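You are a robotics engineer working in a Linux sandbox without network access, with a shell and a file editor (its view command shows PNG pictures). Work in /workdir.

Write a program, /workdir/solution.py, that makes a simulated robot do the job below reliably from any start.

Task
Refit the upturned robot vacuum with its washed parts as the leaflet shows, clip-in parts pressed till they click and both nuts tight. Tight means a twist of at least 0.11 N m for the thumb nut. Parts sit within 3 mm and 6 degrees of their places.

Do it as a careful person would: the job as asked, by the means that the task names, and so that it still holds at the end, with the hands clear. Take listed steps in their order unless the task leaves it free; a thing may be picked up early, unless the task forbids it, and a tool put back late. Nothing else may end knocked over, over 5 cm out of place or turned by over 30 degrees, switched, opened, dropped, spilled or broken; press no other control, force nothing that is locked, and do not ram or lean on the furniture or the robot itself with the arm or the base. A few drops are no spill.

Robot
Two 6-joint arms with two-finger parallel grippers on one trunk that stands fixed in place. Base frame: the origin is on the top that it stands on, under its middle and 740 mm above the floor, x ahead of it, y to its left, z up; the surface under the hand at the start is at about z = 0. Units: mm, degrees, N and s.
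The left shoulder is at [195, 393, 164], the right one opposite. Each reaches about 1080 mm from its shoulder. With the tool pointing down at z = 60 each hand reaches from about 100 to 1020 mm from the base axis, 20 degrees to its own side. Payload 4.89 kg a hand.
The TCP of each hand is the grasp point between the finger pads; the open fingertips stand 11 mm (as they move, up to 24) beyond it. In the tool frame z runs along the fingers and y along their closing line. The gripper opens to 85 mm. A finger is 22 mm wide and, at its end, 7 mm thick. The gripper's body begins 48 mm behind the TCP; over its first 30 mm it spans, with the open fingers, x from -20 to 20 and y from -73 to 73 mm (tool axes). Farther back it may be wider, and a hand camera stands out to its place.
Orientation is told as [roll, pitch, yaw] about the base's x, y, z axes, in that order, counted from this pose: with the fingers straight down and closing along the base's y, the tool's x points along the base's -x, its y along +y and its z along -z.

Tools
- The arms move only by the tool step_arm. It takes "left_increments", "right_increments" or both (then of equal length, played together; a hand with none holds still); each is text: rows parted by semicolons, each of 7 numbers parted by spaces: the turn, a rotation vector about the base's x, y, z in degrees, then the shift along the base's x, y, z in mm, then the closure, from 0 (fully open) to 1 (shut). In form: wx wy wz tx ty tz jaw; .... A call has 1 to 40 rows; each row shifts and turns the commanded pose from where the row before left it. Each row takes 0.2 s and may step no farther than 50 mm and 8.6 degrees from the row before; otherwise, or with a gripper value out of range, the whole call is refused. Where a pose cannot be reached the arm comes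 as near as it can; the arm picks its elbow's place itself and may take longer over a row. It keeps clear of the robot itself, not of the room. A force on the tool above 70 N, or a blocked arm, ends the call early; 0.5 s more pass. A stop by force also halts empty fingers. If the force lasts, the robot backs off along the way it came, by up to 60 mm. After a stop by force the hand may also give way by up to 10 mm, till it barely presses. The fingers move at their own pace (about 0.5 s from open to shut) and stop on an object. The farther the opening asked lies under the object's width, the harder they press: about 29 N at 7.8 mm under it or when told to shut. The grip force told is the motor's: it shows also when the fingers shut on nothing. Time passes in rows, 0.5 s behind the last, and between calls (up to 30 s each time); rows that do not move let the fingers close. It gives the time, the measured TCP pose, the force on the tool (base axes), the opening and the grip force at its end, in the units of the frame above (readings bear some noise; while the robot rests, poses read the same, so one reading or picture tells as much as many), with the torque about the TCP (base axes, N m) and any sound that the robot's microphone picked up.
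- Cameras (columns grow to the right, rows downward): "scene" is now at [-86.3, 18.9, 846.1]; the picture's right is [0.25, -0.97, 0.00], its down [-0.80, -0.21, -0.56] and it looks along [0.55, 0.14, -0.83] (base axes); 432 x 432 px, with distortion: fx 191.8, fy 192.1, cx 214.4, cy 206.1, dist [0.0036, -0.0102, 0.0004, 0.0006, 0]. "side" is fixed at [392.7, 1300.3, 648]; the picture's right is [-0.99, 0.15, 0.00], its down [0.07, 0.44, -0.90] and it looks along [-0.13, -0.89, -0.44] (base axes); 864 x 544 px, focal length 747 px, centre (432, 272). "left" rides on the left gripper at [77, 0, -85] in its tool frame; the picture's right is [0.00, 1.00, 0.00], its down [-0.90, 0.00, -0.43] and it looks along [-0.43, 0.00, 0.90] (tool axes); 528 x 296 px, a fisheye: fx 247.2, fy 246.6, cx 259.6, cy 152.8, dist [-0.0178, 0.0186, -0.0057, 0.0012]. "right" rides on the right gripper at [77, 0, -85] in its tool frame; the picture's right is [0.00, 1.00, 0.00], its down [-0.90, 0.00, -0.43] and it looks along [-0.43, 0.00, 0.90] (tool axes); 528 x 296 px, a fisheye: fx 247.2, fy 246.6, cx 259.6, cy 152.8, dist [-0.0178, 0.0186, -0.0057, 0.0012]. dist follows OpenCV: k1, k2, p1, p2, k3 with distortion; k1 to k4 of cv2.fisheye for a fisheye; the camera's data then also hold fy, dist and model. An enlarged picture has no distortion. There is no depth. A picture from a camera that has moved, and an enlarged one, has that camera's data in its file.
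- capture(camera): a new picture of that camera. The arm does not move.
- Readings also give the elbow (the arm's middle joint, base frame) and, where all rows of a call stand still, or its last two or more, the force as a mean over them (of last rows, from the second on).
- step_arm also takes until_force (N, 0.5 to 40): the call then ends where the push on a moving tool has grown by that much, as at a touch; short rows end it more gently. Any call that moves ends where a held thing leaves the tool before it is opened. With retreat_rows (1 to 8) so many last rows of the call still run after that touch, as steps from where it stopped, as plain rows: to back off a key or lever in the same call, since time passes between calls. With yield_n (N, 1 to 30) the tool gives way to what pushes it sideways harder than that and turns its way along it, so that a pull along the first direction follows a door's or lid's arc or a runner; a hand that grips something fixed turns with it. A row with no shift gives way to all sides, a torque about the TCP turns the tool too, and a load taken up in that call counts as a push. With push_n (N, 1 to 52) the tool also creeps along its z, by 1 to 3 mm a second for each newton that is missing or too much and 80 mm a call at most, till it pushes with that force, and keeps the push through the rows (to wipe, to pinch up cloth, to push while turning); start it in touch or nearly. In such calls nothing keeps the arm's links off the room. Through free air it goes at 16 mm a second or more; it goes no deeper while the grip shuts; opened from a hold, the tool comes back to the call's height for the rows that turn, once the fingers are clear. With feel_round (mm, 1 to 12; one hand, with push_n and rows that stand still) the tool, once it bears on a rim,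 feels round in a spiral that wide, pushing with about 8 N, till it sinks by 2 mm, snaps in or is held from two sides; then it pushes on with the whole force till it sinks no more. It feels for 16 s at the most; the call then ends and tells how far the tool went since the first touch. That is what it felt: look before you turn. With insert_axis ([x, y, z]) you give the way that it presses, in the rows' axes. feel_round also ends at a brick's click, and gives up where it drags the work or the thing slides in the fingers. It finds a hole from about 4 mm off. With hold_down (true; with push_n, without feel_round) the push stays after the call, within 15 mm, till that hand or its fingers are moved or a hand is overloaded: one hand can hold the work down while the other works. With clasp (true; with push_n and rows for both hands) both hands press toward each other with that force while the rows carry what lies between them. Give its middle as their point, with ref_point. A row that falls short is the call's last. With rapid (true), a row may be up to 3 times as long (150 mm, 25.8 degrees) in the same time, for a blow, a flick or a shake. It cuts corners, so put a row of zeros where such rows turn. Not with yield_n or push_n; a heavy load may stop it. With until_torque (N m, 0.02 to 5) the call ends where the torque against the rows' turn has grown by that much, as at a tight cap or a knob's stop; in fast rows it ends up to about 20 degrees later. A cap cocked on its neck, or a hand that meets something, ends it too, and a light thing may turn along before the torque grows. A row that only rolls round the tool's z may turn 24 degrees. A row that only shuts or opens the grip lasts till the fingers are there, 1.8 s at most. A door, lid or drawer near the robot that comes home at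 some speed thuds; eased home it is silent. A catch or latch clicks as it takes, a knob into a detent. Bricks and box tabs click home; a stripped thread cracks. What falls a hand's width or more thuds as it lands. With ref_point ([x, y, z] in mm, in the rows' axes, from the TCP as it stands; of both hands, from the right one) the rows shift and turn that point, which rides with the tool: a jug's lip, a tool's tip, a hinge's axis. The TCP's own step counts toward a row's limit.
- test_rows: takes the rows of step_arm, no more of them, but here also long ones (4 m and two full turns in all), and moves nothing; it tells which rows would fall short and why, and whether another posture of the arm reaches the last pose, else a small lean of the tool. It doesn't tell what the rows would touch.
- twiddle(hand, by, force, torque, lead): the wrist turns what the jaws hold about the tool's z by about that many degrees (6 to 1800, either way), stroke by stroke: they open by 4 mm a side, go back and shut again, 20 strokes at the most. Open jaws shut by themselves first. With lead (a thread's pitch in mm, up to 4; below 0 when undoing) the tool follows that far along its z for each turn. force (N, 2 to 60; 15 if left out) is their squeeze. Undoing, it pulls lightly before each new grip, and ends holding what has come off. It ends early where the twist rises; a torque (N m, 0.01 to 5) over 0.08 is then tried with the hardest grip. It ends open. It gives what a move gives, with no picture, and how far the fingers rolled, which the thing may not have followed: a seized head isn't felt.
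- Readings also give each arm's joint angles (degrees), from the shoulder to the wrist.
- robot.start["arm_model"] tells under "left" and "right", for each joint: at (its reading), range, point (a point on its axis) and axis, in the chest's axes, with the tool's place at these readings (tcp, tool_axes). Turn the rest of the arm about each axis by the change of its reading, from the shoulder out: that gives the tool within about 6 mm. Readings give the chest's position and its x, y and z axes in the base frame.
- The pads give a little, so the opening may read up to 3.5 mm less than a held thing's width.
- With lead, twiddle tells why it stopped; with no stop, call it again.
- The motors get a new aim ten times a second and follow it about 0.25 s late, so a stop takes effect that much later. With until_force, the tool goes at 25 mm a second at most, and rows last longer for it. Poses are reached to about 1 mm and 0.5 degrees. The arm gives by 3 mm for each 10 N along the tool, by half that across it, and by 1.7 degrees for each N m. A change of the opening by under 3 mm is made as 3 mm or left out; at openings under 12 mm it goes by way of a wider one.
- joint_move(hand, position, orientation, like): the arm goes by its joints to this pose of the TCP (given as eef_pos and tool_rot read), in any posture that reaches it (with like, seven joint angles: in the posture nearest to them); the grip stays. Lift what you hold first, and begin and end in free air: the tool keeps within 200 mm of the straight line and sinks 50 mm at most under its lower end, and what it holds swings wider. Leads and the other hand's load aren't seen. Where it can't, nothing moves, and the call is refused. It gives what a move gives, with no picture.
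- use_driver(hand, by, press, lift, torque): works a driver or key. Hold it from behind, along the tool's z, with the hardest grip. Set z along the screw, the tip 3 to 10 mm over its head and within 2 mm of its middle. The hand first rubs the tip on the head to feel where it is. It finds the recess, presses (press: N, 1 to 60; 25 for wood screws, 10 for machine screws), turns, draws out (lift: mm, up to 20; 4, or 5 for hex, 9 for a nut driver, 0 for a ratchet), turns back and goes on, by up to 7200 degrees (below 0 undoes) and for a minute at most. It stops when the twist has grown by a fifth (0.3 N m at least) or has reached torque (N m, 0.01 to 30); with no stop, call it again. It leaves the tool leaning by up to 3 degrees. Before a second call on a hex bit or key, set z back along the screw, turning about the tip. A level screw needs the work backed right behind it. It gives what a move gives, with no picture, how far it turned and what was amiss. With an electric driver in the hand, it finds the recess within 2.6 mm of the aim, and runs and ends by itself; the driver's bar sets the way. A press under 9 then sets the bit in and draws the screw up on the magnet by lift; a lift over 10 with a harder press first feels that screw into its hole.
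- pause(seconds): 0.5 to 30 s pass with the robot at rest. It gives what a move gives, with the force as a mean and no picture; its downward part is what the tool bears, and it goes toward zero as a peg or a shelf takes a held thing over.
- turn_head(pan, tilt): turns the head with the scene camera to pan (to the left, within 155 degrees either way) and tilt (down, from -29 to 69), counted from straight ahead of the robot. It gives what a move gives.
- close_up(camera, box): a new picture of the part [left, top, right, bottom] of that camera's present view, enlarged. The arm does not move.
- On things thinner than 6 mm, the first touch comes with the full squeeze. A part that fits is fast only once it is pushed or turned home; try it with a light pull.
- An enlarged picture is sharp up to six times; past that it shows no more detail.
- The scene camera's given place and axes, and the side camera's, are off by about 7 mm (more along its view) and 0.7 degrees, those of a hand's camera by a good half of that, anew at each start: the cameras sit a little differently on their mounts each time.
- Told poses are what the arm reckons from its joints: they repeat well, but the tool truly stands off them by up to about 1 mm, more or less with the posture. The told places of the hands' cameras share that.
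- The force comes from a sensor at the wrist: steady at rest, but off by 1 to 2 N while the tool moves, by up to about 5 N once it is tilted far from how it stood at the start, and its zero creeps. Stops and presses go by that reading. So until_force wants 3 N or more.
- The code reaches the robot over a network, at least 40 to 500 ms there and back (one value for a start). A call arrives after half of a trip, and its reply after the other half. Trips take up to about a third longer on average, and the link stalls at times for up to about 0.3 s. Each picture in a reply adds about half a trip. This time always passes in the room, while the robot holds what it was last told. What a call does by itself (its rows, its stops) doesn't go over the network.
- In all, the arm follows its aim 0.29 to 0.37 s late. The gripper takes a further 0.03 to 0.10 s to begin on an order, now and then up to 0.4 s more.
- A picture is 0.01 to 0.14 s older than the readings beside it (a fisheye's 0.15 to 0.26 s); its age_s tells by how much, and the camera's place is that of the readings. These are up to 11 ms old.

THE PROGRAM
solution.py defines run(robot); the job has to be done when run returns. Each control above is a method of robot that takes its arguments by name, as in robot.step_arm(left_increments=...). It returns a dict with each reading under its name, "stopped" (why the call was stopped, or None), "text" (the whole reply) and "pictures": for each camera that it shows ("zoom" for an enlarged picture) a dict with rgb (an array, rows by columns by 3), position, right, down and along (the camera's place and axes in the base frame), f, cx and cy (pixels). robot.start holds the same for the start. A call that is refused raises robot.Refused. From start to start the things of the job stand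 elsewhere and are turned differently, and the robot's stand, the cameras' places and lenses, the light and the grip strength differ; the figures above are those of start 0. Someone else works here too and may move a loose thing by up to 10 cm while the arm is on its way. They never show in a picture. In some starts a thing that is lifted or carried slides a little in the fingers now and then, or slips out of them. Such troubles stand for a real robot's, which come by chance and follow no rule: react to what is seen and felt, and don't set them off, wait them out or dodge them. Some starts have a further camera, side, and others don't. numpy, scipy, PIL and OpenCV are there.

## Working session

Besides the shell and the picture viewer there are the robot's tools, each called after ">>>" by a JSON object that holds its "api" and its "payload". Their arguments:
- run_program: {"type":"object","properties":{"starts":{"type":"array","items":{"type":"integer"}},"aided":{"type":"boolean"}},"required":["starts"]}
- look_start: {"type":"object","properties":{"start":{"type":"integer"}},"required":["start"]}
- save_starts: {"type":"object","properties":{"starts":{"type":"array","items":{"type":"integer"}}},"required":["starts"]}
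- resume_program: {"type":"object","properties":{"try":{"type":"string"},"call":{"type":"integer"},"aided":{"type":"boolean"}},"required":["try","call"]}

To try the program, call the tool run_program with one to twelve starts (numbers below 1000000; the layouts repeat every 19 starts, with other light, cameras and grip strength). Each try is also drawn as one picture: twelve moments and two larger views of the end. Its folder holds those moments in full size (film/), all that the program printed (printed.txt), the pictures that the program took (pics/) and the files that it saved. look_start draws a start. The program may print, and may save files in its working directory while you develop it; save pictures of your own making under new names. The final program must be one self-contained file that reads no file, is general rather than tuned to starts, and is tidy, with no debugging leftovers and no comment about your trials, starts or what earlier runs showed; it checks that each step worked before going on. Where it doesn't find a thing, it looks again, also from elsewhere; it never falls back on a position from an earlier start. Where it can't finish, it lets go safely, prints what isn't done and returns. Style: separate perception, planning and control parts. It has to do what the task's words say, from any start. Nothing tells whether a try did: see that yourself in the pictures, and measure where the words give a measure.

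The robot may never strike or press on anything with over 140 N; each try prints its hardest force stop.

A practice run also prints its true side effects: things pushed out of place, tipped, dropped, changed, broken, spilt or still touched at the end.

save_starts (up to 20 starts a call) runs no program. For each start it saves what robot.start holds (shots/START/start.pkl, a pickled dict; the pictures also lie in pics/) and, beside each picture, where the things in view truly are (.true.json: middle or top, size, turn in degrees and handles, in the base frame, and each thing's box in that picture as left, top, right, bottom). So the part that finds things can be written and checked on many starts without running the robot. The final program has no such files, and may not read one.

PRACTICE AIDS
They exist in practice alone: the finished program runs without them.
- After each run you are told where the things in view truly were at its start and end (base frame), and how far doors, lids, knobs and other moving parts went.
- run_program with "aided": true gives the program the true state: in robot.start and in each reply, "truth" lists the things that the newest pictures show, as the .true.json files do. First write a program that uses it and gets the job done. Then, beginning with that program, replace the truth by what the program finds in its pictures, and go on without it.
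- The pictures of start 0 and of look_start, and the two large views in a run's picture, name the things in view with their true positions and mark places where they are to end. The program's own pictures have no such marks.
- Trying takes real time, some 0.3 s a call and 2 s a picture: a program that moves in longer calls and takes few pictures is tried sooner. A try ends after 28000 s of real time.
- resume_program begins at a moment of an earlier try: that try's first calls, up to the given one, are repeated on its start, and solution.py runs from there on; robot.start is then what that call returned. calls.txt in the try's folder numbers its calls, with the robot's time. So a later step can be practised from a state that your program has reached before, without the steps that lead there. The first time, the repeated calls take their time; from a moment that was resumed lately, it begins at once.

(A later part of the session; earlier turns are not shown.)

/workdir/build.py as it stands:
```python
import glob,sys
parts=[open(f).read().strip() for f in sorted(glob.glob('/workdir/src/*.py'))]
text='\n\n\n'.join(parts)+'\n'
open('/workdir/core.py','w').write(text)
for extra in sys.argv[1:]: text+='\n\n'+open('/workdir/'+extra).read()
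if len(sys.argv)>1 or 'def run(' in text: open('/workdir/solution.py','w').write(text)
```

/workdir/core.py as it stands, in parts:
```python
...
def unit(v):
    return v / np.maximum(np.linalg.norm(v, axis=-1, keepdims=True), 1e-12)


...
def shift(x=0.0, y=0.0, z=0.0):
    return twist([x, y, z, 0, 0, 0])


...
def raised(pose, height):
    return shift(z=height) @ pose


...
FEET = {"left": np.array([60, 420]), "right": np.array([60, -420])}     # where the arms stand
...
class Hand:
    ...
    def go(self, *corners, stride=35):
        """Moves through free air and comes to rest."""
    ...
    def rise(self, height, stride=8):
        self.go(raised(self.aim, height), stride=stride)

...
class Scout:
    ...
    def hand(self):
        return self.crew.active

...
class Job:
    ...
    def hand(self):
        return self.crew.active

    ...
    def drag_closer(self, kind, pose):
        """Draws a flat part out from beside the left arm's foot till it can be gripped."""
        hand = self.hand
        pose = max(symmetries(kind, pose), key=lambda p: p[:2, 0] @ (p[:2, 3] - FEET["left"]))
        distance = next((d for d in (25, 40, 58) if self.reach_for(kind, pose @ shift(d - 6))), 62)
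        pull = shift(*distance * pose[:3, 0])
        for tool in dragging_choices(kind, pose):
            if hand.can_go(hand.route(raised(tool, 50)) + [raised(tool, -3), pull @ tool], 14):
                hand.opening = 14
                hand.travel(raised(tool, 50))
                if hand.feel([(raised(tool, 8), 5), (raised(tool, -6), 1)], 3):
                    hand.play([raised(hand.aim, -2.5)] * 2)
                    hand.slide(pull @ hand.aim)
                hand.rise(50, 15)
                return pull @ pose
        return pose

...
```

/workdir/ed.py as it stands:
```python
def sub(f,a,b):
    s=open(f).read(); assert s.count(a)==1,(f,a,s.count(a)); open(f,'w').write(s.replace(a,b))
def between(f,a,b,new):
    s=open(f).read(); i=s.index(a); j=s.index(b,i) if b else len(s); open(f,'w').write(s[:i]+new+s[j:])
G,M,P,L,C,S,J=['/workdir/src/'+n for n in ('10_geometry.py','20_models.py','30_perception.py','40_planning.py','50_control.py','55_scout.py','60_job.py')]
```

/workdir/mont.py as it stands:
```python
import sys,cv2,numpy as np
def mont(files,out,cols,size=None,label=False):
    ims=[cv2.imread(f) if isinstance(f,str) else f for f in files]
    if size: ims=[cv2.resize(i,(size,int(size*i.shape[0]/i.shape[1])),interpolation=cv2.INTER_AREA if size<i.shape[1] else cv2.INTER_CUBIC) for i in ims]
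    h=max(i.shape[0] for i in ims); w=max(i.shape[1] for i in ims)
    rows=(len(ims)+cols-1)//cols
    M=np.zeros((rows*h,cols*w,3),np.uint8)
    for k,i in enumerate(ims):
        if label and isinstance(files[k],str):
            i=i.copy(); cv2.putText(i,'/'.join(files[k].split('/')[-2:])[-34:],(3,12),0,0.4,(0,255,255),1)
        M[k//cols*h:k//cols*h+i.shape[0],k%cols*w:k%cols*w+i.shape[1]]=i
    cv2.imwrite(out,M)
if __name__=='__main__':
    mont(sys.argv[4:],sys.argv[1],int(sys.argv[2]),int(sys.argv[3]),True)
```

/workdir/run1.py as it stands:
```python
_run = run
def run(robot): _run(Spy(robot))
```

>>> {"api": "run_program", "payload": {"starts": [40,50,51,52,53,54,55,56,57,58,59,60]}}

```text
start 40: the program ran to its end; ended at 1425 s after 492 calls; force stops 0; side effects: none; picture: runs/030_start40/film.png
truly, at the start (base frame, mm): robot vacuum middle [360.0, 150.0, 46.0], turned -90.0 degrees; battery pack middle [273.0, 540.0, 28.0], turned -87.0 degrees; orange roller middle [391.0, 510.0, 18.0], turned -87.0 degrees; green roller middle [336.0, 508.0, 18.0], turned -87.0 degrees; side brush middle [494.0, 390.0, 11.0], turned -87.0 degrees; side brush middle [409.0, 386.0, 11.0], turned -87.0 degrees; dust cup middle [500.0, -130.0, 31.0], turned -93.0 degrees; foam filter middle [421.0, -102.0, 29.0], turned -93.0 degrees; pleated filter middle [418.0, -187.0, 29.0], turned -93.0 degrees; mop pad middle [243.0, -134.0, 10.0], turned -93.0 degrees; mop pad middle [239.0, -224.0, 10.0], turned -93.0 degrees; battery cover middle [215.0, 533.0, 12.0], turned -87.0 degrees; drive module middle [244.0, 444.0, 30.0], turned -87.0 degrees; drive module middle [247.0, 378.0, 30.0], turned -87.0 degrees; castor middle [328.0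, -183.0, 24.0], turned -93.0 degrees; roller guard middle [474.0, 514.0, 11.0], turned -87.0 degrees
truly, at the end (base frame, mm): robot vacuum middle [360.0, 150.0, 46.0], turned -90.0 degrees; battery pack middle [438.0, 149.0, 48.0], turned -90.0 degrees; orange roller middle [380.0, 150.0, 63.0], turned -90.0 degrees; green roller middle [339.0, 150.0, 63.0], turned -90.0 degrees; side brush middle [457.0, 238.0, 73.0], turned -90.0 degrees; side brush middle [456.0, 60.0, 73.0], turned -90.0 degrees; dust cup middle [266.0, 151.0, 51.0], turned -90.0 degrees; foam filter middle [265.0, 176.0, 53.0], turned -90.0 degrees; pleated filter middle [266.0, 124.0, 53.0], turned 90.0 degrees; mop pad middle [280.0, 53.0, 81.0], turned -3.0 degrees; mop pad middle [281.0, 248.0, 81.0], turned -3.0 degrees; battery cover middle [438.0, 150.0, 70.0], turned 90.0 degrees; drive module middle [360.0, 262.0, 66.0], turned -90.0 degrees; drive module middle [359.0, 38.0, 66.0], turned -90.0 degrees; castor middle [487.0, 149.0, 70.0], turned -93.0 degrees; roller guard middle [360.0, 150.0, 69.0], turned -90.0 degrees
END fitted 20 t=1419

start 50: the program ran to its end; ended at 1428 s after 619 calls; force stops 0; side effects: none; picture: runs/030_start50/film.png
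truly, at the start (base frame, mm): robot vacuum middle [360.0, 100.0, 46.0], turned -90.0 degrees; battery pack middle [253.0, 495.0, 28.0], turned -85.0 degrees; orange roller middle [373.0, 470.0, 18.0], turned -85.0 degrees; green roller middle [318.0, 465.0, 18.0], turned -85.0 degrees; side brush middle [480.0, 353.0, 11.0], turned -85.0 degrees; side brush middle [395.0, 346.0, 11.0], turned -85.0 degrees; dust cup middle [505.0, -150.0, 31.0], turned -90.0 degrees; foam filter middle [425.0, -125.0, 29.0], turned -90.0 degrees; pleated filter middle [425.0, -210.0, 29.0], turned -90.0 degrees; mop pad middle [248.0, -165.0, 10.0], turned -90.0 degrees; mop pad middle [248.0, -255.0, 10.0], turned -90.0 degrees; battery cover middle [196.0, 486.0, 12.0], turned -85.0 degrees; drive module middle [228.0, 398.0, 30.0], turned -85.0 degrees; drive module middle [233.0, 332.0, 30.0], turned -85.0 degrees; castor middle [335.0, -210.0, 24.0], turned -90.0 degrees; roller guard middle [455.0, 476.0, 11.0], turned -85.0 degrees
truly, at the end (base frame, mm): robot vacuum middle [360.0, 100.0, 46.0], turned -90.0 degrees; battery pack middle [439.0, 99.0, 48.0], turned 90.0 degrees; orange roller middle [381.0, 100.0, 63.0], turned -90.0 degrees; green roller middle [339.0, 100.0, 63.0], turned 90.0 degrees; side brush middle [457.0, 189.0, 73.0], turned -90.0 degrees; side brush middle [456.0, 11.0, 73.0], turned -90.0 degrees; dust cup middle [266.0, 100.0, 51.0], turned -90.0 degrees; foam filter middle [266.0, 125.0, 53.0], turned 89.0 degrees; pleated filter middle [266.0, 73.0, 53.0], turned 89.0 degrees; mop pad middle [280.0, 3.0, 81.0], turned -1.0 degrees; mop pad middle [281.0, 197.0, 81.0], turned -1.0 degrees; battery cover middle [438.0, 100.0, 70.0],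 turned -91.0 degrees; drive module middle [360.0, 212.0, 66.0], turned -90.0 degrees; drive module middle [360.0, -12.0, 66.0], turned -90.0 degrees; castor middle [487.0, 99.0, 70.0], turned -91.0 degrees; roller guard middle [360.0, 100.0, 69.0], turned -90.0 degrees
  SETBACK in take #86: the right hand was stopped on its way
  SETBACK in secure #167: the battery cover does not click
END fitted 20 t=1423

start 51: the program ran to its end; ended at 1264 s after 506 calls; force stops 0; side effects: none; picture: runs/030_start51/film.png
truly, at the start (base frame, mm): robot vacuum middle [351.0, 3.0, 46.0], turned -90.0 degrees; battery pack middle [272.0, 409.0, 28.0], turned -90.0 degrees; orange roller middle [389.0, 375.0, 18.0], turned -90.0 degrees; green roller middle [334.0, 374.0, 18.0], turned -90.0 degrees; side brush middle [488.0, 250.0, 11.0], turned -90.0 degrees; side brush middle [403.0, 250.0, 11.0], turned -90.0 degrees; dust cup middle [484.0, -280.0, 31.0], turned -91.0 degrees; foam filter middle [404.0, -253.0, 29.0], turned -91.0 degrees; pleated filter middle [402.0, -338.0, 29.0], turned -91.0 degrees; mop pad middle [226.0, -289.0, 10.0], turned -91.0 degrees; mop pad middle [224.0, -379.0, 10.0], turned -91.0 degrees; battery cover middle [214.0, 404.0, 12.0], turned -90.0 degrees; drive module middle [240.0, 314.0, 30.0], turned -90.0 degrees; drive module middle [240.0, 248.0, 30.0], turned -90.0 degrees; castor middle [312.0, -336.0, 24.0], turned -91.0 degrees; roller guard middle [472.0, 375.0, 11.0], turned -90.0 degrees
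truly, at the end (base frame, mm): robot vacuum middle [351.0, 3.0, 46.0], turned -90.0 degrees; battery pack middle [428.0, 4.0, 48.0], turned 90.0 degrees; orange roller middle [372.0, 3.0, 63.0], turned 90.0 degrees; green roller middle [328.0, 3.0, 63.0], turned 90.0 degrees; side brush middle [447.0, 93.0, 73.0], turned -89.0 degrees; side brush middle [447.0, -86.0, 73.0], turned -89.0 degrees; dust cup middle [257.0, 3.0, 51.0], turned -90.0 degrees; foam filter middle [258.0, 29.0, 53.0], turned 91.0 degrees; pleated filter middle [257.0, -23.0, 53.0], turned 90.0 degrees; mop pad middle [272.0, -95.0, 81.0], turned 179.0 degrees; mop pad middle [271.0, 99.0, 81.0], turned -151.0 degrees; battery cover middle [429.0, 3.0, 70.0], turned -90.0 degrees; drive module middle [351.0, -109.0, 66.0], turned -89.0 degrees; drive module middle [350.0, 115.0, 66.0], turned -89.0 degrees; castor middle [478.0, 3.0, 70.0], turned -91.0 degrees; roller guard middle [351.0, 3.0, 69.0], turned -90.0 degrees
END fitted 20 t=1260

start 52: the program ran to its end; ended at 1287 s after 501 calls; force stops 0; side effects: none; picture: runs/030_start52/film.png
truly, at the start (base frame, mm): robot vacuum middle [360.0, 0.0, 46.0], turned -90.0 degrees; battery pack middle [271.0, 396.0, 28.0], turned -89.0 degrees; orange roller middle [389.0, 364.0, 18.0], turned -89.0 degrees; green roller middle [334.0, 363.0, 18.0], turned -89.0 degrees; side brush middle [489.0, 241.0, 11.0], turned -89.0 degrees; side brush middle [404.0, 239.0, 11.0], turned -89.0 degrees; dust cup middle [488.0, -258.0, 31.0], turned -89.0 degrees; foam filter middle [408.0, -234.0, 29.0], turned -89.0 degrees; pleated filter middle [409.0, -319.0, 29.0], turned -89.0 degrees; mop pad middle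 [232.0, -276.0, 10.0], turned -89.0 degrees; mop pad middle [233.0, -366.0, 10.0], turned -89.0 degrees; battery cover middle [213.0, 390.0, 12.0], turned -89.0 degrees; drive module middle [240.0, 301.0, 30.0], turned -89.0 degrees; drive module middle [241.0, 235.0, 30.0], turned -89.0 degrees; castor middle [319.0, -320.0, 24.0], turned -89.0 degrees; roller guard middle [472.0, 365.0, 11.0], turned -89.0 degrees
truly, at the end (base frame, mm): robot vacuum middle [360.0, 0.0, 46.0], turned -90.0 degrees; battery pack middle [438.0, -1.0, 48.0], turned 90.0 degrees; orange roller middle [380.0, 0.0, 63.0], turned -90.0 degrees; green roller middle [338.0, 0.0, 63.0], turned 90.0 degrees; side brush middle [457.0, 88.0, 73.0], turned -90.0 degrees; side brush middle [456.0, -90.0, 73.0], turned -90.0 degrees; dust cup middle [266.0, 0.0, 51.0], turned -90.0 degrees; foam filter middle [266.0, 25.0, 53.0], turned 89.0 degrees; pleated filter middle [265.0, -26.0, 53.0], turned 89.0 degrees; mop pad middle [280.0, -98.0, 81.0], turned 0.0 degrees; mop pad middle [281.0, 97.0, 81.0], turned 0.0 degrees; battery cover middle [438.0, -1.0, 70.0], turned -90.0 degrees; drive module middle [360.0, 112.0, 66.0], turned -91.0 degrees; drive module middle [359.0, -112.0, 66.0], turned -90.0 degrees; castor middle [487.0, -1.0, 70.0], turned -90.0 degrees; roller guard middle [360.0, 0.0, 69.0], turned -90.0 degrees
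END fitted 20 t=1283

start 53: the program ran to its end; ended at 1270 s after 527 calls; force stops 0; side effects: none; picture: runs/030_start53/film.png
truly, at the start (base frame, mm): robot vacuum middle [360.0, 50.0, 46.0], turned -90.0 degrees; battery pack middle [256.0, 446.0, 28.0], turned -84.0 degrees; orange roller middle [376.0, 422.0, 18.0], turned -84.0 degrees; green roller middle [321.0, 417.0, 18.0], turned -84.0 degrees; side brush middle [485.0, 308.0, 11.0], turned -84.0 degrees; side brush middle [401.0, 299.0, 11.0], turned -84.0 degrees; dust cup middle [485.0, -222.0, 31.0], turned -88.0 degrees; foam filter middle [404.0, -200.0, 29.0], turned -88.0 degrees; pleated filter middle [407.0, -285.0, 29.0], turned -88.0 degrees; mop pad middle [229.0, -245.0, 10.0], turned -88.0 degrees; mop pad middle [231.0, -335.0, 10.0], turned -88.0 degrees; battery cover middle [199.0, 435.0, 12.0], turned -84.0 degrees; drive module middle [233.0, 348.0, 30.0], turned -84.0 degrees; drive module middle [239.0, 282.0, 30.0], turned -84.0 degrees; castor middle [317.0, -287.0, 24.0], turned -88.0 degrees; roller guard middle [458.0, 431.0, 11.0], turned -84.0 degrees
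truly, at the end (base frame, mm): robot vacuum middle [360.0, 50.0, 46.0], turned -90.0 degrees; battery pack middle [438.0, 50.0, 48.0], turned 90.0 degrees; orange roller middle [382.0, 51.0, 63.0], turned -90.0 degrees; green roller middle [338.0, 51.0, 63.0], turned -90.0 degrees; side brush middle [457.0, -39.0, 73.0], turned -90.0 degrees; side brush middle [457.0, 139.0, 73.0], turned -90.0 degrees; dust cup middle [266.0, 51.0, 51.0], turned -90.0 degrees; foam filter middle [266.0, 76.0, 53.0], turned -90.0 degrees; pleated filter middle [267.0, 24.0, 53.0], turned -90.0 degrees; mop pad middle [282.0, 147.0, 81.0], turned 1.0 degrees; mop pad middle [281.0, -47.0, 81.0], turned 2.0 degrees; battery cover middle [438.0, 50.0, 70.0], turned 90.0 degrees; drive module middle [360.0, -62.0, 66.0], turned -90.0 degrees; drive module middle [360.0, 162.0, 66.0], turned -90.0 degrees; castor middle [487.0, 50.0, 70.0], turned -88.0 degrees; roller guard middle [360.0, 50.0, 69.0], turned -90.0 degrees
END fitted 20 t=1266

start 54: the program ran to its end; ended at 1313 s after 503 calls; force stops 0; side effects: none; picture: runs/030_start54/film.png
truly, at the start (base frame, mm): robot vacuum middle [360.0, 0.0, 46.0], turned -90.0 degrees; battery pack middle [265.0, 399.0, 28.0], turned -86.0 degrees; orange roller middle [385.0, 373.0, 18.0], turned -86.0 degrees; green roller middle [330.0, 369.0, 18.0], turned -86.0 degrees; side brush middle [492.0, 256.0, 11.0], turned -86.0 degrees; side brush middle [407.0, 249.0, 11.0], turned -86.0 degrees; dust cup middle [492.0, -268.0, 31.0], turned -91.0 degrees; foam filter middle [413.0, -242.0, 29.0], turned -91.0 degrees; pleated filter middle [411.0, -327.0, 29.0], turned -91.0 degrees; mop pad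 middle [235.0, -278.0, 10.0], turned -91.0 degrees; mop pad middle [234.0, -368.0, 10.0], turned -91.0 degrees; battery cover middle [208.0, 389.0, 12.0], turned -86.0 degrees; drive module middle [240.0, 301.0, 30.0], turned -86.0 degrees; drive module middle [245.0, 236.0, 30.0], turned -86.0 degrees; castor middle [321.0, -325.0, 24.0], turned -91.0 degrees; roller guard middle [467.0, 379.0, 11.0], turned -86.0 degrees
truly, at the end (base frame, mm): robot vacuum middle [359.0, 0.0, 46.0], turned -90.0 degrees; battery pack middle [437.0, 0.0, 48.0], turned -90.0 degrees; orange roller middle [380.0, 0.0, 63.0], turned -90.0 degrees; green roller middle [338.0, 1.0, 63.0], turned -90.0 degrees; side brush middle [455.0, -89.0, 73.0], turned -90.0 degrees; side brush middle [456.0, 89.0, 73.0], turned -90.0 degrees; dust cup middle [266.0, 0.0, 51.0], turned -91.0 degrees; foam filter middle [265.0, 26.0, 53.0], turned -91.0 degrees; pleated filter middle [265.0, -26.0, 53.0], turned -91.0 degrees; mop pad middle [282.0, 97.0, 81.0], turned -2.0 degrees; mop pad middle [279.0, -97.0, 81.0], turned -1.0 degrees; battery cover middle [437.0, -1.0, 70.0], turned -90.0 degrees; drive module middle [360.0, 112.0, 66.0], turned -90.0 degrees; drive module middle [359.0, -112.0, 66.0], turned -90.0 degrees; castor middle [486.0, -1.0, 70.0], turned -91.0 degrees; roller guard middle [359.0, 0.0, 69.0], turned -90.0 degrees
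END fitted 20 t=1307

start 55: the program ran to its end; ended at 1299 s after 505 calls; force stops 0; side effects: none; picture: runs/030_start55/film.png
truly, at the start (base frame, mm): robot vacuum middle [355.0, -3.0, 46.0], turned -90.0 degrees; battery pack middle [273.0, 399.0, 28.0], turned -93.0 degrees; orange roller middle [388.0, 358.0, 18.0], turned -93.0 degrees; green roller middle [333.0, 361.0, 18.0], turned -93.0 degrees; side brush middle [479.0, 228.0, 11.0], turned -93.0 degrees; side brush middle [394.0, 232.0, 11.0], turned -93.0 degrees; dust cup middle [482.0, -255.0, 31.0], turned -90.0 degrees; foam filter middle [402.0, -229.0, 29.0], turned -90.0 degrees; pleated filter middle [402.0, -314.0, 29.0], turned -90.0 degrees; mop pad middle [225.0, -268.0, 10.0], turned -90.0 degrees; mop pad middle [224.0, -358.0, 10.0], turned -90.0 degrees; battery cover middle [215.0, 397.0, 12.0], turned -93.0 degrees; drive module middle [235.0, 305.0, 30.0], turned -93.0 degrees; drive module middle [232.0, 240.0, 30.0], turned -93.0 degrees; castor middle [312.0, -314.0, 24.0], turned -90.0 degrees; roller guard middle [471.0, 354.0, 11.0], turned -93.0 degrees
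truly, at the end (base frame, mm): robot vacuum middle [355.0, -4.0, 46.0], turned -90.0 degrees; battery pack middle [433.0, -5.0, 48.0], turned 90.0 degrees; orange roller middle [376.0, -4.0, 63.0], turned -90.0 degrees; green roller middle [334.0, -3.0, 63.0], turned -91.0 degrees; side brush middle [452.0, 84.0, 73.0], turned -90.0 degrees; side brush middle [451.0, -94.0, 73.0], turned -90.0 degrees; dust cup middle [260.0, -3.0, 51.0], turned -91.0 degrees; foam filter middle [261.0, 22.0, 53.0], turned -91.0 degrees; pleated filter middle [260.0, -30.0, 53.0], turned -91.0 degrees; mop pad middle [277.0, 94.0, 81.0], turned -1.0 degrees; mop pad middle [275.0, -101.0, 81.0], turned -1.0 degrees; battery cover middle [433.0, -5.0, 70.0], turned -90.0 degrees; drive module middle [355.0, 108.0, 66.0], turned -91.0 degrees; drive module middle [354.0, -116.0, 66.0], turned -90.0 degrees; castor middle [482.0, -5.0, 70.0], turned -91.0 degrees; roller guard middle [355.0, -4.0, 69.0], turned -91.0 degrees
END fitted 20 t=1295

start 56: the program ran to its end; ended at 1424 s after 578 calls; force stops 0; side effects: none; picture: runs/030_start56/film.png
truly, at the start (base frame, mm): robot vacuum middle [306.0, 150.0, 46.0], turned -90.0 degrees; battery pack middle [238.0, 535.0, 28.0], turned -90.0 degrees; orange roller middle [355.0, 500.0, 18.0], turned -90.0 degrees; green roller middle [300.0, 500.0, 18.0], turned -90.0 degrees; side brush middle [453.0, 375.0, 11.0], turned -90.0 degrees; side brush middle [368.0, 375.0, 11.0], turned -90.0 degrees; dust cup middle [446.0, -129.0, 31.0], turned -92.0 degrees; foam filter middle [367.0, -102.0, 29.0], turned -92.0 degrees; pleated filter middle [365.0, -187.0, 29.0], turned -92.0 degrees; mop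 pad middle [189.0, -137.0, 10.0], turned -92.0 degrees; mop pad middle [186.0, -227.0, 10.0], turned -92.0 degrees; battery cover middle [180.0, 530.0, 12.0], turned -90.0 degrees; drive module middle [205.0, 440.0, 30.0], turned -90.0 degrees; drive module middle [205.0, 374.0, 30.0], turned -90.0 degrees; castor middle [275.0, -184.0, 24.0], turned -92.0 degrees; roller guard middle [438.0, 500.0, 11.0], turned -90.0 degrees
truly, at the end (base frame, mm): robot vacuum middle [305.0, 149.0, 46.0], turned -91.0 degrees; battery pack middle [384.0, 148.0, 48.0], turned 89.0 degrees; orange roller middle [327.0, 149.0, 63.0], turned 89.0 degrees; green roller middle [284.0, 150.0, 63.0], turned 89.0 degrees; side brush middle [401.0, 58.0, 73.0], turned -91.0 degrees; side brush middle [404.0, 237.0, 73.0], turned -91.0 degrees; dust cup middle [212.0, 151.0, 51.0], turned -91.0 degrees; foam filter middle [212.0, 176.0, 53.0], turned -91.0 degrees; pleated filter middle [211.0, 124.0, 53.0], turned -91.0 degrees; mop pad middle [225.0, 54.0, 81.0], turned -8.0 degrees; mop pad middle [228.0, 247.0, 81.0], turned -3.0 degrees; battery cover middle [383.0, 148.0, 70.0], turned 89.0 degrees; drive module middle [307.0, 261.0, 66.0], turned -91.0 degrees; drive module middle [304.0, 37.0, 66.0], turned -91.0 degrees; castor middle [432.0, 147.0, 70.0], turned -93.0 degrees; roller guard middle [305.0, 149.0, 69.0], turned -91.0 degrees
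  SETBACK in take #81: the right hand was stopped on its way
END fitted 20 t=1421

start 57: the program ran to its end; ended at 1363 s after 506 calls; force stops 0; side effects: none; picture: runs/030_start57/film.png
truly, at the start (base frame, mm): robot vacuum middle [360.0, 100.0, 46.0], turned -90.0 degrees; battery pack middle [282.0, 527.0, 28.0], turned -99.0 degrees; orange roller middle [392.0, 474.0, 18.0], turned -99.0 degrees; green roller middle [337.0, 483.0, 18.0], turned -99.0 degrees; side brush middle [468.0, 335.0, 11.0], turned -99.0 degrees; side brush middle [384.0, 348.0, 11.0], turned -99.0 degrees; dust cup middle [485.0, -176.0, 31.0], turned -94.0 degrees; foam filter middle [407.0, -146.0, 29.0], turned -94.0 degrees; pleated filter middle [401.0, -231.0, 29.0], turned -94.0 degrees; mop pad middle [227.0, -175.0, 10.0], turned -94.0 degrees; mop pad middle [222.0, -265.0, 10.0], turned -94.0 degrees; battery cover middle [224.0, 531.0, 12.0], turned -99.0 degrees; drive module middle [234.0, 438.0, 30.0], turned -99.0 degrees; drive module middle [224.0, 373.0, 30.0], turned -99.0 degrees; castor middle [311.0, -226.0, 24.0], turned -94.0 degrees; roller guard middle [474.0, 461.0, 11.0], turned -99.0 degrees
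truly, at the end (base frame, mm): robot vacuum middle [360.0, 100.0, 46.0], turned -90.0 degrees; battery pack middle [439.0, 100.0, 48.0], turned -90.0 degrees; orange roller middle [381.0, 100.0, 63.0], turned -91.0 degrees; green roller middle [339.0, 101.0, 63.0], turned -90.0 degrees; side brush middle [458.0, 188.0, 73.0], turned -90.0 degrees; side brush middle [456.0, 10.0, 73.0], turned -90.0 degrees; dust cup middle [267.0, 100.0, 51.0], turned -90.0 degrees; foam filter middle [267.0, 127.0, 53.0], turned 90.0 degrees; pleated filter middle [267.0, 75.0, 53.0], turned 90.0 degrees; mop pad middle [281.0, 3.0, 81.0], turned -4.0 degrees; mop pad middle [282.0, 196.0, 81.0], turned -4.0 degrees; battery cover middle [438.0, 99.0, 70.0], turned -90.0 degrees; drive module middle [359.0, -12.0, 66.0], turned -91.0 degrees; drive module middle [360.0, 212.0, 66.0], turned -91.0 degrees; castor middle [487.0, 99.0, 70.0], turned -94.0 degrees; roller guard middle [360.0, 100.0, 69.0], turned -91.0 degrees
END fitted 20 t=1359

start 58: the program ran to its end; ended at 1441 s after 545 calls; force stops 0; side effects: none; picture: runs/030_start58/film.png
truly, at the start (base frame, mm): robot vacuum middle [360.0, 100.0, 46.0], turned -90.0 degrees; battery pack middle [262.0, 490.0, 28.0], turned -87.0 degrees; orange roller middle [381.0, 460.0, 18.0], turned -87.0 degrees; green roller middle [326.0, 457.0, 18.0], turned -87.0 degrees; side brush middle [484.0, 339.0, 11.0], turned -87.0 degrees; side brush middle [399.0, 336.0, 11.0], turned -87.0 degrees; dust cup middle [503.0, -156.0, 31.0], turned -90.0 degrees; foam filter middle [423.0, -131.0, 29.0], turned -90.0 degrees; pleated filter middle [424.0, -216.0, 29.0], turned -90.0 degrees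; mop pad middle [246.0, -173.0, 10.0], turned -90.0 degrees; mop pad middle [247.0, -263.0, 10.0], turned -90.0 degrees; battery cover middle [204.0, 482.0, 12.0], turned -87.0 degrees; drive module middle [233.0, 393.0, 30.0], turned -87.0 degrees; drive module middle [236.0, 327.0, 30.0], turned -87.0 degrees; castor middle [334.0, -217.0, 24.0], turned -90.0 degrees; roller guard middle [464.0, 464.0, 11.0], turned -87.0 degrees
truly, at the end (base frame, mm): robot vacuum middle [359.0, 100.0, 46.0], turned -90.0 degrees; battery pack middle [437.0, 100.0, 48.0], turned 89.0 degrees; orange roller middle [381.0, 100.0, 63.0], turned -90.0 degrees; green roller middle [338.0, 101.0, 63.0], turned -90.0 degrees; side brush middle [456.0, 188.0, 73.0], turned -90.0 degrees; side brush middle [456.0, 11.0, 73.0], turned -90.0 degrees; dust cup middle [265.0, 100.0, 51.0], turned -91.0 degrees; foam filter middle [265.0, 126.0, 53.0], turned 90.0 degrees; pleated filter middle [265.0, 75.0, 53.0], turned 90.0 degrees; mop pad middle [279.0, 4.0, 81.0], turned 0.0 degrees; mop pad middle [281.0, 197.0, 81.0], turned 0.0 degrees; battery cover middle [437.0, 99.0, 70.0], turned -90.0 degrees; drive module middle [358.0, -12.0, 66.0], turned -90.0 degrees; drive module middle [360.0, 212.0, 66.0], turned -91.0 degrees; castor middle [486.0, 99.0, 70.0], turned -90.0 degrees; roller guard middle [359.0, 100.0, 69.0], turned -91.0 degrees
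END fitted 20 t=1437

start 59: the program ran to its end; ended at 1342 s after 502 calls; force stops 0; side effects: none; picture: runs/030_start59/film.png
truly, at the start (base frame, mm): robot vacuum middle [360.0, 150.0, 46.0], turned -90.0 degrees; battery pack middle [273.0, 540.0, 28.0], turned -87.0 degrees; orange roller middle [391.0, 510.0, 18.0], turned -87.0 degrees; green roller middle [336.0, 508.0, 18.0], turned -87.0 degrees; side brush middle [494.0, 390.0, 11.0], turned -87.0 degrees; side brush middle [409.0, 386.0, 11.0], turned -87.0 degrees; dust cup middle [500.0, -130.0, 31.0], turned -93.0 degrees; foam filter middle [421.0, -102.0, 29.0], turned -93.0 degrees; pleated filter middle [418.0, -187.0, 29.0], turned -93.0 degrees; mop pad middle [243.0, -134.0, 10.0], turned -93.0 degrees; mop pad middle [239.0, -224.0, 10.0], turned -93.0 degrees; battery cover middle [215.0, 533.0, 12.0], turned -87.0 degrees; drive module middle [244.0, 444.0, 30.0], turned -87.0 degrees; drive module middle [247.0, 378.0, 30.0], turned -87.0 degrees; castor middle [328.0, -183.0, 24.0], turned -93.0 degrees; roller guard middle [474.0, 514.0, 11.0], turned -87.0 degrees
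truly, at the end (base frame, mm): robot vacuum middle [360.0, 150.0, 46.0], turned -90.0 degrees; battery pack middle [437.0, 149.0, 48.0], turned -90.0 degrees; orange roller middle [382.0, 151.0, 63.0], turned 90.0 degrees; green roller middle [339.0, 151.0, 63.0], turned 90.0 degrees; side brush middle [456.0, 61.0, 73.0], turned -90.0 degrees; side brush middle [456.0, 239.0, 73.0], turned -90.0 degrees; dust cup middle [266.0, 150.0, 51.0], turned -90.0 degrees; foam filter middle [266.0, 175.0, 53.0], turned 90.0 degrees; pleated filter middle [266.0, 123.0, 53.0], turned -90.0 degrees; mop pad middle [279.0, 53.0, 81.0], turned -3.0 degrees; mop pad middle [281.0, 247.0, 81.0], turned -3.0 degrees; battery cover middle [438.0, 150.0, 70.0], turned 90.0 degrees; drive module middle [360.0, 262.0, 66.0], turned -90.0 degrees; drive module middle [359.0, 38.0, 66.0], turned -91.0 degrees; castor middle [487.0, 149.0, 70.0], turned -93.0 degrees; roller guard middle [360.0, 150.0, 69.0], turned -90.0 degrees
END fitted 20 t=1336

start 60: the program ran to its end; ended at 1306 s after 518 calls; force stops 0; side effects: none; picture: runs/030_start60/film.png
truly, at the start (base frame, mm): robot vacuum middle [360.0, 0.0, 46.0], turned -90.0 degrees; battery pack middle [269.0, 398.0, 28.0], turned -89.0 degrees; orange roller middle [387.0, 365.0, 18.0], turned -89.0 degrees; green roller middle [332.0, 364.0, 18.0], turned -89.0 degrees; side brush middle [487.0, 243.0, 11.0], turned -89.0 degrees; side brush middle [402.0, 241.0, 11.0], turned -89.0 degrees; dust cup middle [487.0, -263.0, 31.0], turned -87.0 degrees; foam filter middle [406.0, -243.0, 29.0], turned -87.0 degrees; pleated filter middle [410.0, -328.0, 29.0], turned -87.0 degrees;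 mop pad middle [231.0, -292.0, 10.0], turned -87.0 degrees; mop pad middle [236.0, -382.0, 10.0], turned -87.0 degrees; battery cover middle [211.0, 391.0, 12.0], turned -89.0 degrees; drive module middle [238.0, 302.0, 30.0], turned -89.0 degrees; drive module middle [240.0, 236.0, 30.0], turned -89.0 degrees; castor middle [321.0, -333.0, 24.0], turned -87.0 degrees; roller guard middle [470.0, 367.0, 11.0], turned -89.0 degrees
truly, at the end (base frame, mm): robot vacuum middle [359.0, 0.0, 46.0], turned -90.0 degrees; battery pack middle [437.0, 0.0, 48.0], turned -90.0 degrees; orange roller middle [381.0, 0.0, 63.0], turned -90.0 degrees; green roller middle [339.0, 0.0, 63.0], turned 90.0 degrees; side brush middle [456.0, -89.0, 73.0], turned -90.0 degrees; side brush middle [456.0, 88.0, 73.0], turned -90.0 degrees; dust cup middle [266.0, 0.0, 51.0], turned -90.0 degrees; foam filter middle [266.0, 26.0, 53.0], turned -90.0 degrees; pleated filter middle [266.0, -26.0, 53.0], turned -90.0 degrees; mop pad middle [280.0, -97.0, 81.0], turned 3.0 degrees; mop pad middle [281.0, 97.0, 81.0], turned 3.0 degrees; battery cover middle [437.0, -1.0, 70.0], turned 90.0 degrees; drive module middle [360.0, 112.0, 66.0], turned -90.0 degrees; drive module middle [359.0, -112.0, 66.0], turned -90.0 degrees; castor middle [486.0, -1.0, 70.0], turned -86.0 degrees; roller guard middle [359.0, 0.0, 69.0], turned -90.0 degrees
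END fitted 20 t=1301
```

```bash
cd /workdir; for s in 50 56; do echo "--- $s"; sed -n '/== battery cover/,/== green roller/p' runs/030_start$s/dev.txt | cut -c1-200; done
```

```text
--- 50
== battery cover (78, 0, 62.0) #51 t=105
  [8] rough battery cover [187.3 476.3   4.3   5.2] tilt 0.1 s0.69 n56 c0.83
    feel 3 True #76 [-237.8  368.1  -41.4   -0.2    0.1 -119.7] [-0.1, 0.5, 0.8] 14.0
  DRAG [187.3 476.3   4.3   5.2] [245.1 481.6   4.2   5.2]
  SETBACK in take #86: the right hand was stopped on its way
  RECOVER [259.1 477.8 132.8 150. ] t=128.5
  [9] trouble [0. 0. 0. 0.] tilt 0.0 s0.00 n0 c1.00
== battery cover (78, 0, 62.0) #91 t=134
  [10] rough battery cover [220.6 326.3   4.   95.3] tilt 0.1 s0.72 n49 c0.51
  [11] MISSED battery cover [237.2 345.7  23.3  97.7] tilt 28.2 s0.74 n50 c0.44
  [12] rough battery cover [187.3 476.3   4.3   5.2] tilt 0.1 s0.69 n56 c0.83
  DRAG [187.3 476.3   4.3   5.2] [227.2 479.9   4.2   5.2]
  [13] spot battery cover [244.7 487.4   4.7   8.2] tilt 0.0 s1.00 n63 c0.91
  [14] spot battery cover [242.4 486.5   2.3   8. ] tilt 7.8 s0.91 n64 c0.89
  grip by right yaw -82 lean 15 #130
  [15] gripped battery cover [241.9 486.5   2.5   7.2] tilt 7.0 s0.98 n30 c0.84
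   width 49.2 grip 32.3 vs expected [ 0.04 -0.95 -0.1  -0.51  0.35  0.5 ]
  [16] held battery cover [439.4  78.7 111.6  -0.3] tilt 0.1 s0.96 n27 c0.68
   slide [-0.29  0.46 -0.12 -0.01  0.03  0.03] width 49.2 
  [17] anchor [360.4  99.8   0.1  -0.2] tilt 0.0 s0.95 n290 c0.80
    feel 6 True #143 [0.4 0.8 2.8 0.4 0.3 0.1] [1.2, 0.6, 1.3] 49.2
    feel 38 True #144 [ 0.8  1.4 -1.   0.9 -0.1 -0.1] [1.6, 0.7, 2.0] 48.0
  lower -> True
    feel 6 True #150 [ -0.6   5.8  15.7 -11.1 -12.2  89. ] [0.6, 1.0, 1.1] 20.0
    feel 38 True #151 [ -0.2   6.2  15.8 -11.2 -12.1  89. ] [-0.1, 0.5, 1.7] 16.4
  pushed to 4.7
    feel 6 True #157 [ -1.    5.2  15.6 -11.2 -12.1  89. ] [0.5, 0.4, 1.1] 20.0
    feel 40 True #158 [ -0.7   5.5  15.7 -11.2 -12.2  89. ] [0.6, 0.3, 2.8] 16.4
  pushed to 4.6
    feel 6 True #164 [ -0.5   4.4  15.7 -11.2 -12.2  89. ] [0.3, 0.5, 1.3] 20.0
    feel 40 True #165 [  0.1   5.2  15.6 -11.  -11.8  89. ] [0.3, 0.4, 2.4] 16.4
  pushed to 4.5
  SETBACK in secure #167: the battery cover does not click
  RECOVER [439.1  99.2 136.3 179.9] t=249.9
  [18] trouble [0. 0. 0. 0.] tilt 0.0 s0.00 n0 c1.00
== battery cover (78, 0, 62.0) #170 t=253
  [19] spot battery cover [439.4 103.3  63.4  -0.3] tilt 0.1 s0.87 n68 c0.82
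  grip by right yaw 90 lean 0 #175
  [20] gripped battery cover [439.7 102.1  63.7 179.9] tilt 0.2 s0.75 n28 c0.38
   width 48.0 grip 39.3 vs expected [ 1.19 -0.32 -0.29  0.    0.01 -0.14]
  [21] held battery cover [438.4 119.4 112.2 179.5] tilt 0.4 s0.75 n29 c0.81
   slide [ 0.09 -0.28 -0.09 -0.    0.12 -0.08] width 48.0 
  [22] anchor [360.4 100.    0.1  -0.2] tilt 0.0 s0.93 n312 c0.80
    feel 6 True #185 [-0.1  0.3  1.6 -0.4  0.1 -0.3] [-0.1, 0.0, 1.4] 48.0
    feel 38 True #186 [ 0.4  1.1 -0.8 -0.2  0.1 -0.3] [1.0, 0.5, 2.3] 48.0
  lower -> True
    feel 6 True #193 [  1.1  -0.7  15.4   0.    0.3 -89.7] [0.4, 0.6, 0.8] 20.0
  HEARD #194 snap
    feel 38 True #194 [  1.7  -0.6  14.5   0.    0.1 -89.7] [0.0, 0.4, 3.1] 16.4
  pushed to 0.8
== green roller (-21, 0, 48.5) #196 t=309
--- 56
== battery cover (78, 0, 62.0) #57 t=108
  [8] rough battery cover [179.9 524.    3.4   0.5] tilt 0.2 s0.84 n67 c0.84
    feel 3 True #71 [-192.8  358.2  -41.9    5.2  -19.7 -148.6] [-0.3, 0.4, 0.9] 14.1
  DRAG [179.9 524.    3.4   0.5] [204.9 524.2   3.5   0.5]
  SETBACK in take #81: the right hand was stopped on its way
  RECOVER [215.9 517.5 143.4 119.9] t=130.3
  [9] trouble [0. 0. 0. 0.] tilt 0.0 s0.00 n0 c1.00
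== battery cover (78, 0, 62.0) #85 t=135
  [10] rough battery cover [179.9 524.    3.4   0.5] tilt 0.2 s0.84 n67 c0.84
    feel 3 True #102 [-187.3  355.3  -41.8   -0.2   -0.1 -134.6] [-0.2, 0.0, 1.8] 14.1
  DRAG [179.9 524.    3.4   0.5] [204.9 524.2   3.5   0.5]
  [11] spot battery cover [219.5 529.1   4.1   3.1] tilt 0.1 s0.98 n63 c0.93
  grip by right yaw -87 lean 15 #111
  [12] gripped battery cover [ 220.3  529.9    4.1 -176.9] tilt 0.2 s0.96 n24 c0.82
   width 47.9 grip 27.7 vs expected [ 0.85  0.62  0.21  0.   -0.   -0.02]
  [13] held battery cover [385.  169.3 110.3  -0.5] tilt 0.3 s1.00 n23 c0.81
   slide [-1.14 -0.47  1.06  0.02  0.01 -0.08] width 47.9 SLID
  [14] anchor [306.  149.2   0.2  -0.4] tilt 0.0 s0.92 n273 c0.80
    feel 6 True #121 [ 0.3 -0.1  2.6  0.4 -0.1 -0.1] [0.2, 0.7, 1.3] 47.9
    feel 38 True #122 [-0.   0.2 -1.9 -0.3  0.  -0.1] [-0.4, -0.5, 3.8] 47.9
  lower -> True
    feel 6 True #127 [  0.3  -5.4  11.8  11.7 -12.  -89.2] [-0.8, 0.6, 0.6] 20.1
  HEARD #128 snap
    feel 38 True #128 [  0.5  -4.4  10.7  11.8 -12.  -89.1] [-0.7, -0.1, 4.1] 16.0
  pushed to 0.0
== green roller (-21, 0, 48.5) #130 t=203
```

```bash
cd /workdir && grep -A1 -E "^#(8[3-8]) " runs/030_start50/log.txt | cut -c1-620; echo; grep -A1 -E "^#(79|8[0-2]) " runs/030_start56/log.txt | cut -c1-620
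```

```text
#83 test_rows {'right_increments': '7 rows .. .0 -72.0 0.318; -0.0 0.0 -0.0 -0.0 0.0 107.7 0.318'}
   -> right hand would fall short: row 1, 2, 3, 4, 5, 6, 7 (row 1: joint 3 at its end (1 is at the shoulder); short by 34.0 mm and 0.0 degrees; no clear posture reaches the last pose from here)
#84 test_rows {'right_increments': '6 rows .. 1 0.0 -72.0 0.318; 0.0 0.0 0.0 0.0 0.0 107.8 0.318'}
   -> right hand would fall short: row 1 (row 1: joint 3 at its end (1 is at the shoulder); short by 34.0 mm and 0.0 degrees; another posture of the arm reaches the last pose)
#85 test_rows {'right_increments': '7 rows .. .1 -72.0 0.318; -0.0 -0.0 -0.0 0.0 0.0 107.8 0.318'}
   -> right hand would fall short: row 1, 2, 3, 4, 5, 6, 7 (row 1: joint 3 at its end (1 is at the shoulder); short by 34.0 mm and 0.0 degrees; no clear posture reaches the last pose from here)
#86 step_arm {'right_increments': '33 rows .. .0 -0.0 0.835; -0.0 -0.0 -0.0 -0.0 -0.0 -0.0 0.835'}
   -> time: 128.5 | right_eef_pos: [259.1, 477.8, 132.8] | right_tool_rot: [0.1, 15.1, -30.0] | right_wrist_force: [0.3, -0.6, 0.0] | right_wrist_torque: [0.1, 0.04, -0.05] | right_grip_width: 14.0 | right_grip_force: 0.0 | right_joint angles: [65.1, 75.1, 0.0, 1.6, 78.2, 74.9, 95.4] | right_elbow: [225.9, -44.0, 274.1] | right hand out of reach, approached as far as the arm can: row 2 (row 2: joint 3 at its end (1 is at the shoulder); short by 10.0 mm and 0.0 degrees) | right joints allow a turn about the tool's z of: [80.0, -270.0]
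#87 close_up {'camera': 'right', 'box': [39, 0, 481, 295]}
   -> 0.68 times; it has an f, cx and cy of its own
#88 step_arm {'right_increments': '0.0 0.0 0.0 0.0 0.0 0.0 0.741; 0.0 0.0 0.0 0.0 0.0 0.0 0.741'}
   -> time: 130.1 | right_eef_pos: [259.1, 478.2, 132.9] | right_tool_rot: [0.2, 15.1, -30.0] | right_wrist_force: [0.4, -0.5, -0.1] | right_mean force: [0.29, -0.55, -0.16] | right_wrist_torque: [0.08, 0.04, -0.04] | right_grip_width: 22.0 | right_grip_force: 0.0 | right_joint angles: [65.2, 75.1, 0.0, 1.6, 78.3, 75.0, 95.4] | right_elbow: [225.9, -44.0, 274.1] | right joints allow a turn about the tool's z of: [80.0, -270.0]

#79 test_rows {'right_increments': '5 rows .. 0.0 -72.0 0.318; -0.0 0.0 -0.0 0.0 0.0 108.5 0.318'}
   -> right hand would fall short: row 1 (row 1: joint 3 at its end (1 is at the shoulder); short by 23.0 mm and 0.0 degrees; another posture of the arm reaches the last pose)
#80 test_rows {'right_increments': '8 rows ..  0.0 -72.0 0.318; 0.0 -0.0 0.0 0.0 0.0 108.5 0.318'}
   -> right hand would fall short: row 1, 2, 3, 4, 5, 6, 7, 8 (row 1: joint 3 at its end (1 is at the shoulder); short by 23.0 mm and 0.0 degrees; no clear posture reaches the last pose from here)
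#81 step_arm {'right_increments': '34 rows .. 0.0 -0.0 0.835; 0.0 -0.0 -0.0 -0.0 -0.0 -0.0 0.835'}
   -> time: 130.3 | right_eef_pos: [215.9, 517.5, 143.4] | right_tool_rot: [0.3, 15.2, -60.1] | right_wrist_force: [-0.2, 0.2, 0.1] | right_wrist_torque: [-0.03, 0.01, 0.01] | right_grip_width: 14.1 | right_grip_force: 0.0 | right_joint angles: [69.5, 75.1, 0.0, 2.1, 87.2, 78.6, 130.7] | right_elbow: [197.0, -33.0, 273.0] | right hand out of reach, approached as far as the arm can: row 3 (row 3: joint 3 at its end (1 is at the shoulder); short by 23.0 mm and 0.0 degrees) | right joints allow a turn about the tool's z of: [40.0, -300.0]
#82 close_up {'camera': 'right', 'box': [37, 0, 479, 295]}
   -> 0.68 times; it has an f, cx and cy of its own
```

```bash
cd /workdir && cat > e3.py <<'E'
from ed import *
sub(J,'''                hand.rise(50, 15)
                return pull @ pose
''','''                inward = shift(*50 * unit(FEET[hand.side] - hand.aim[:2, 3]))
                hand.go(raised(hand.aim, 50), inward @ raised(hand.aim, 100), stride=15)
                return pull @ pose
''')
E
python3 e3.py; python3 build.py dev.py hooks.py run1.py; python3 mont.py m.png 4 450 runs/030_start50/n0{13,14,15,16,17,19,20,21}.jpg
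```

```text
(no output)
```

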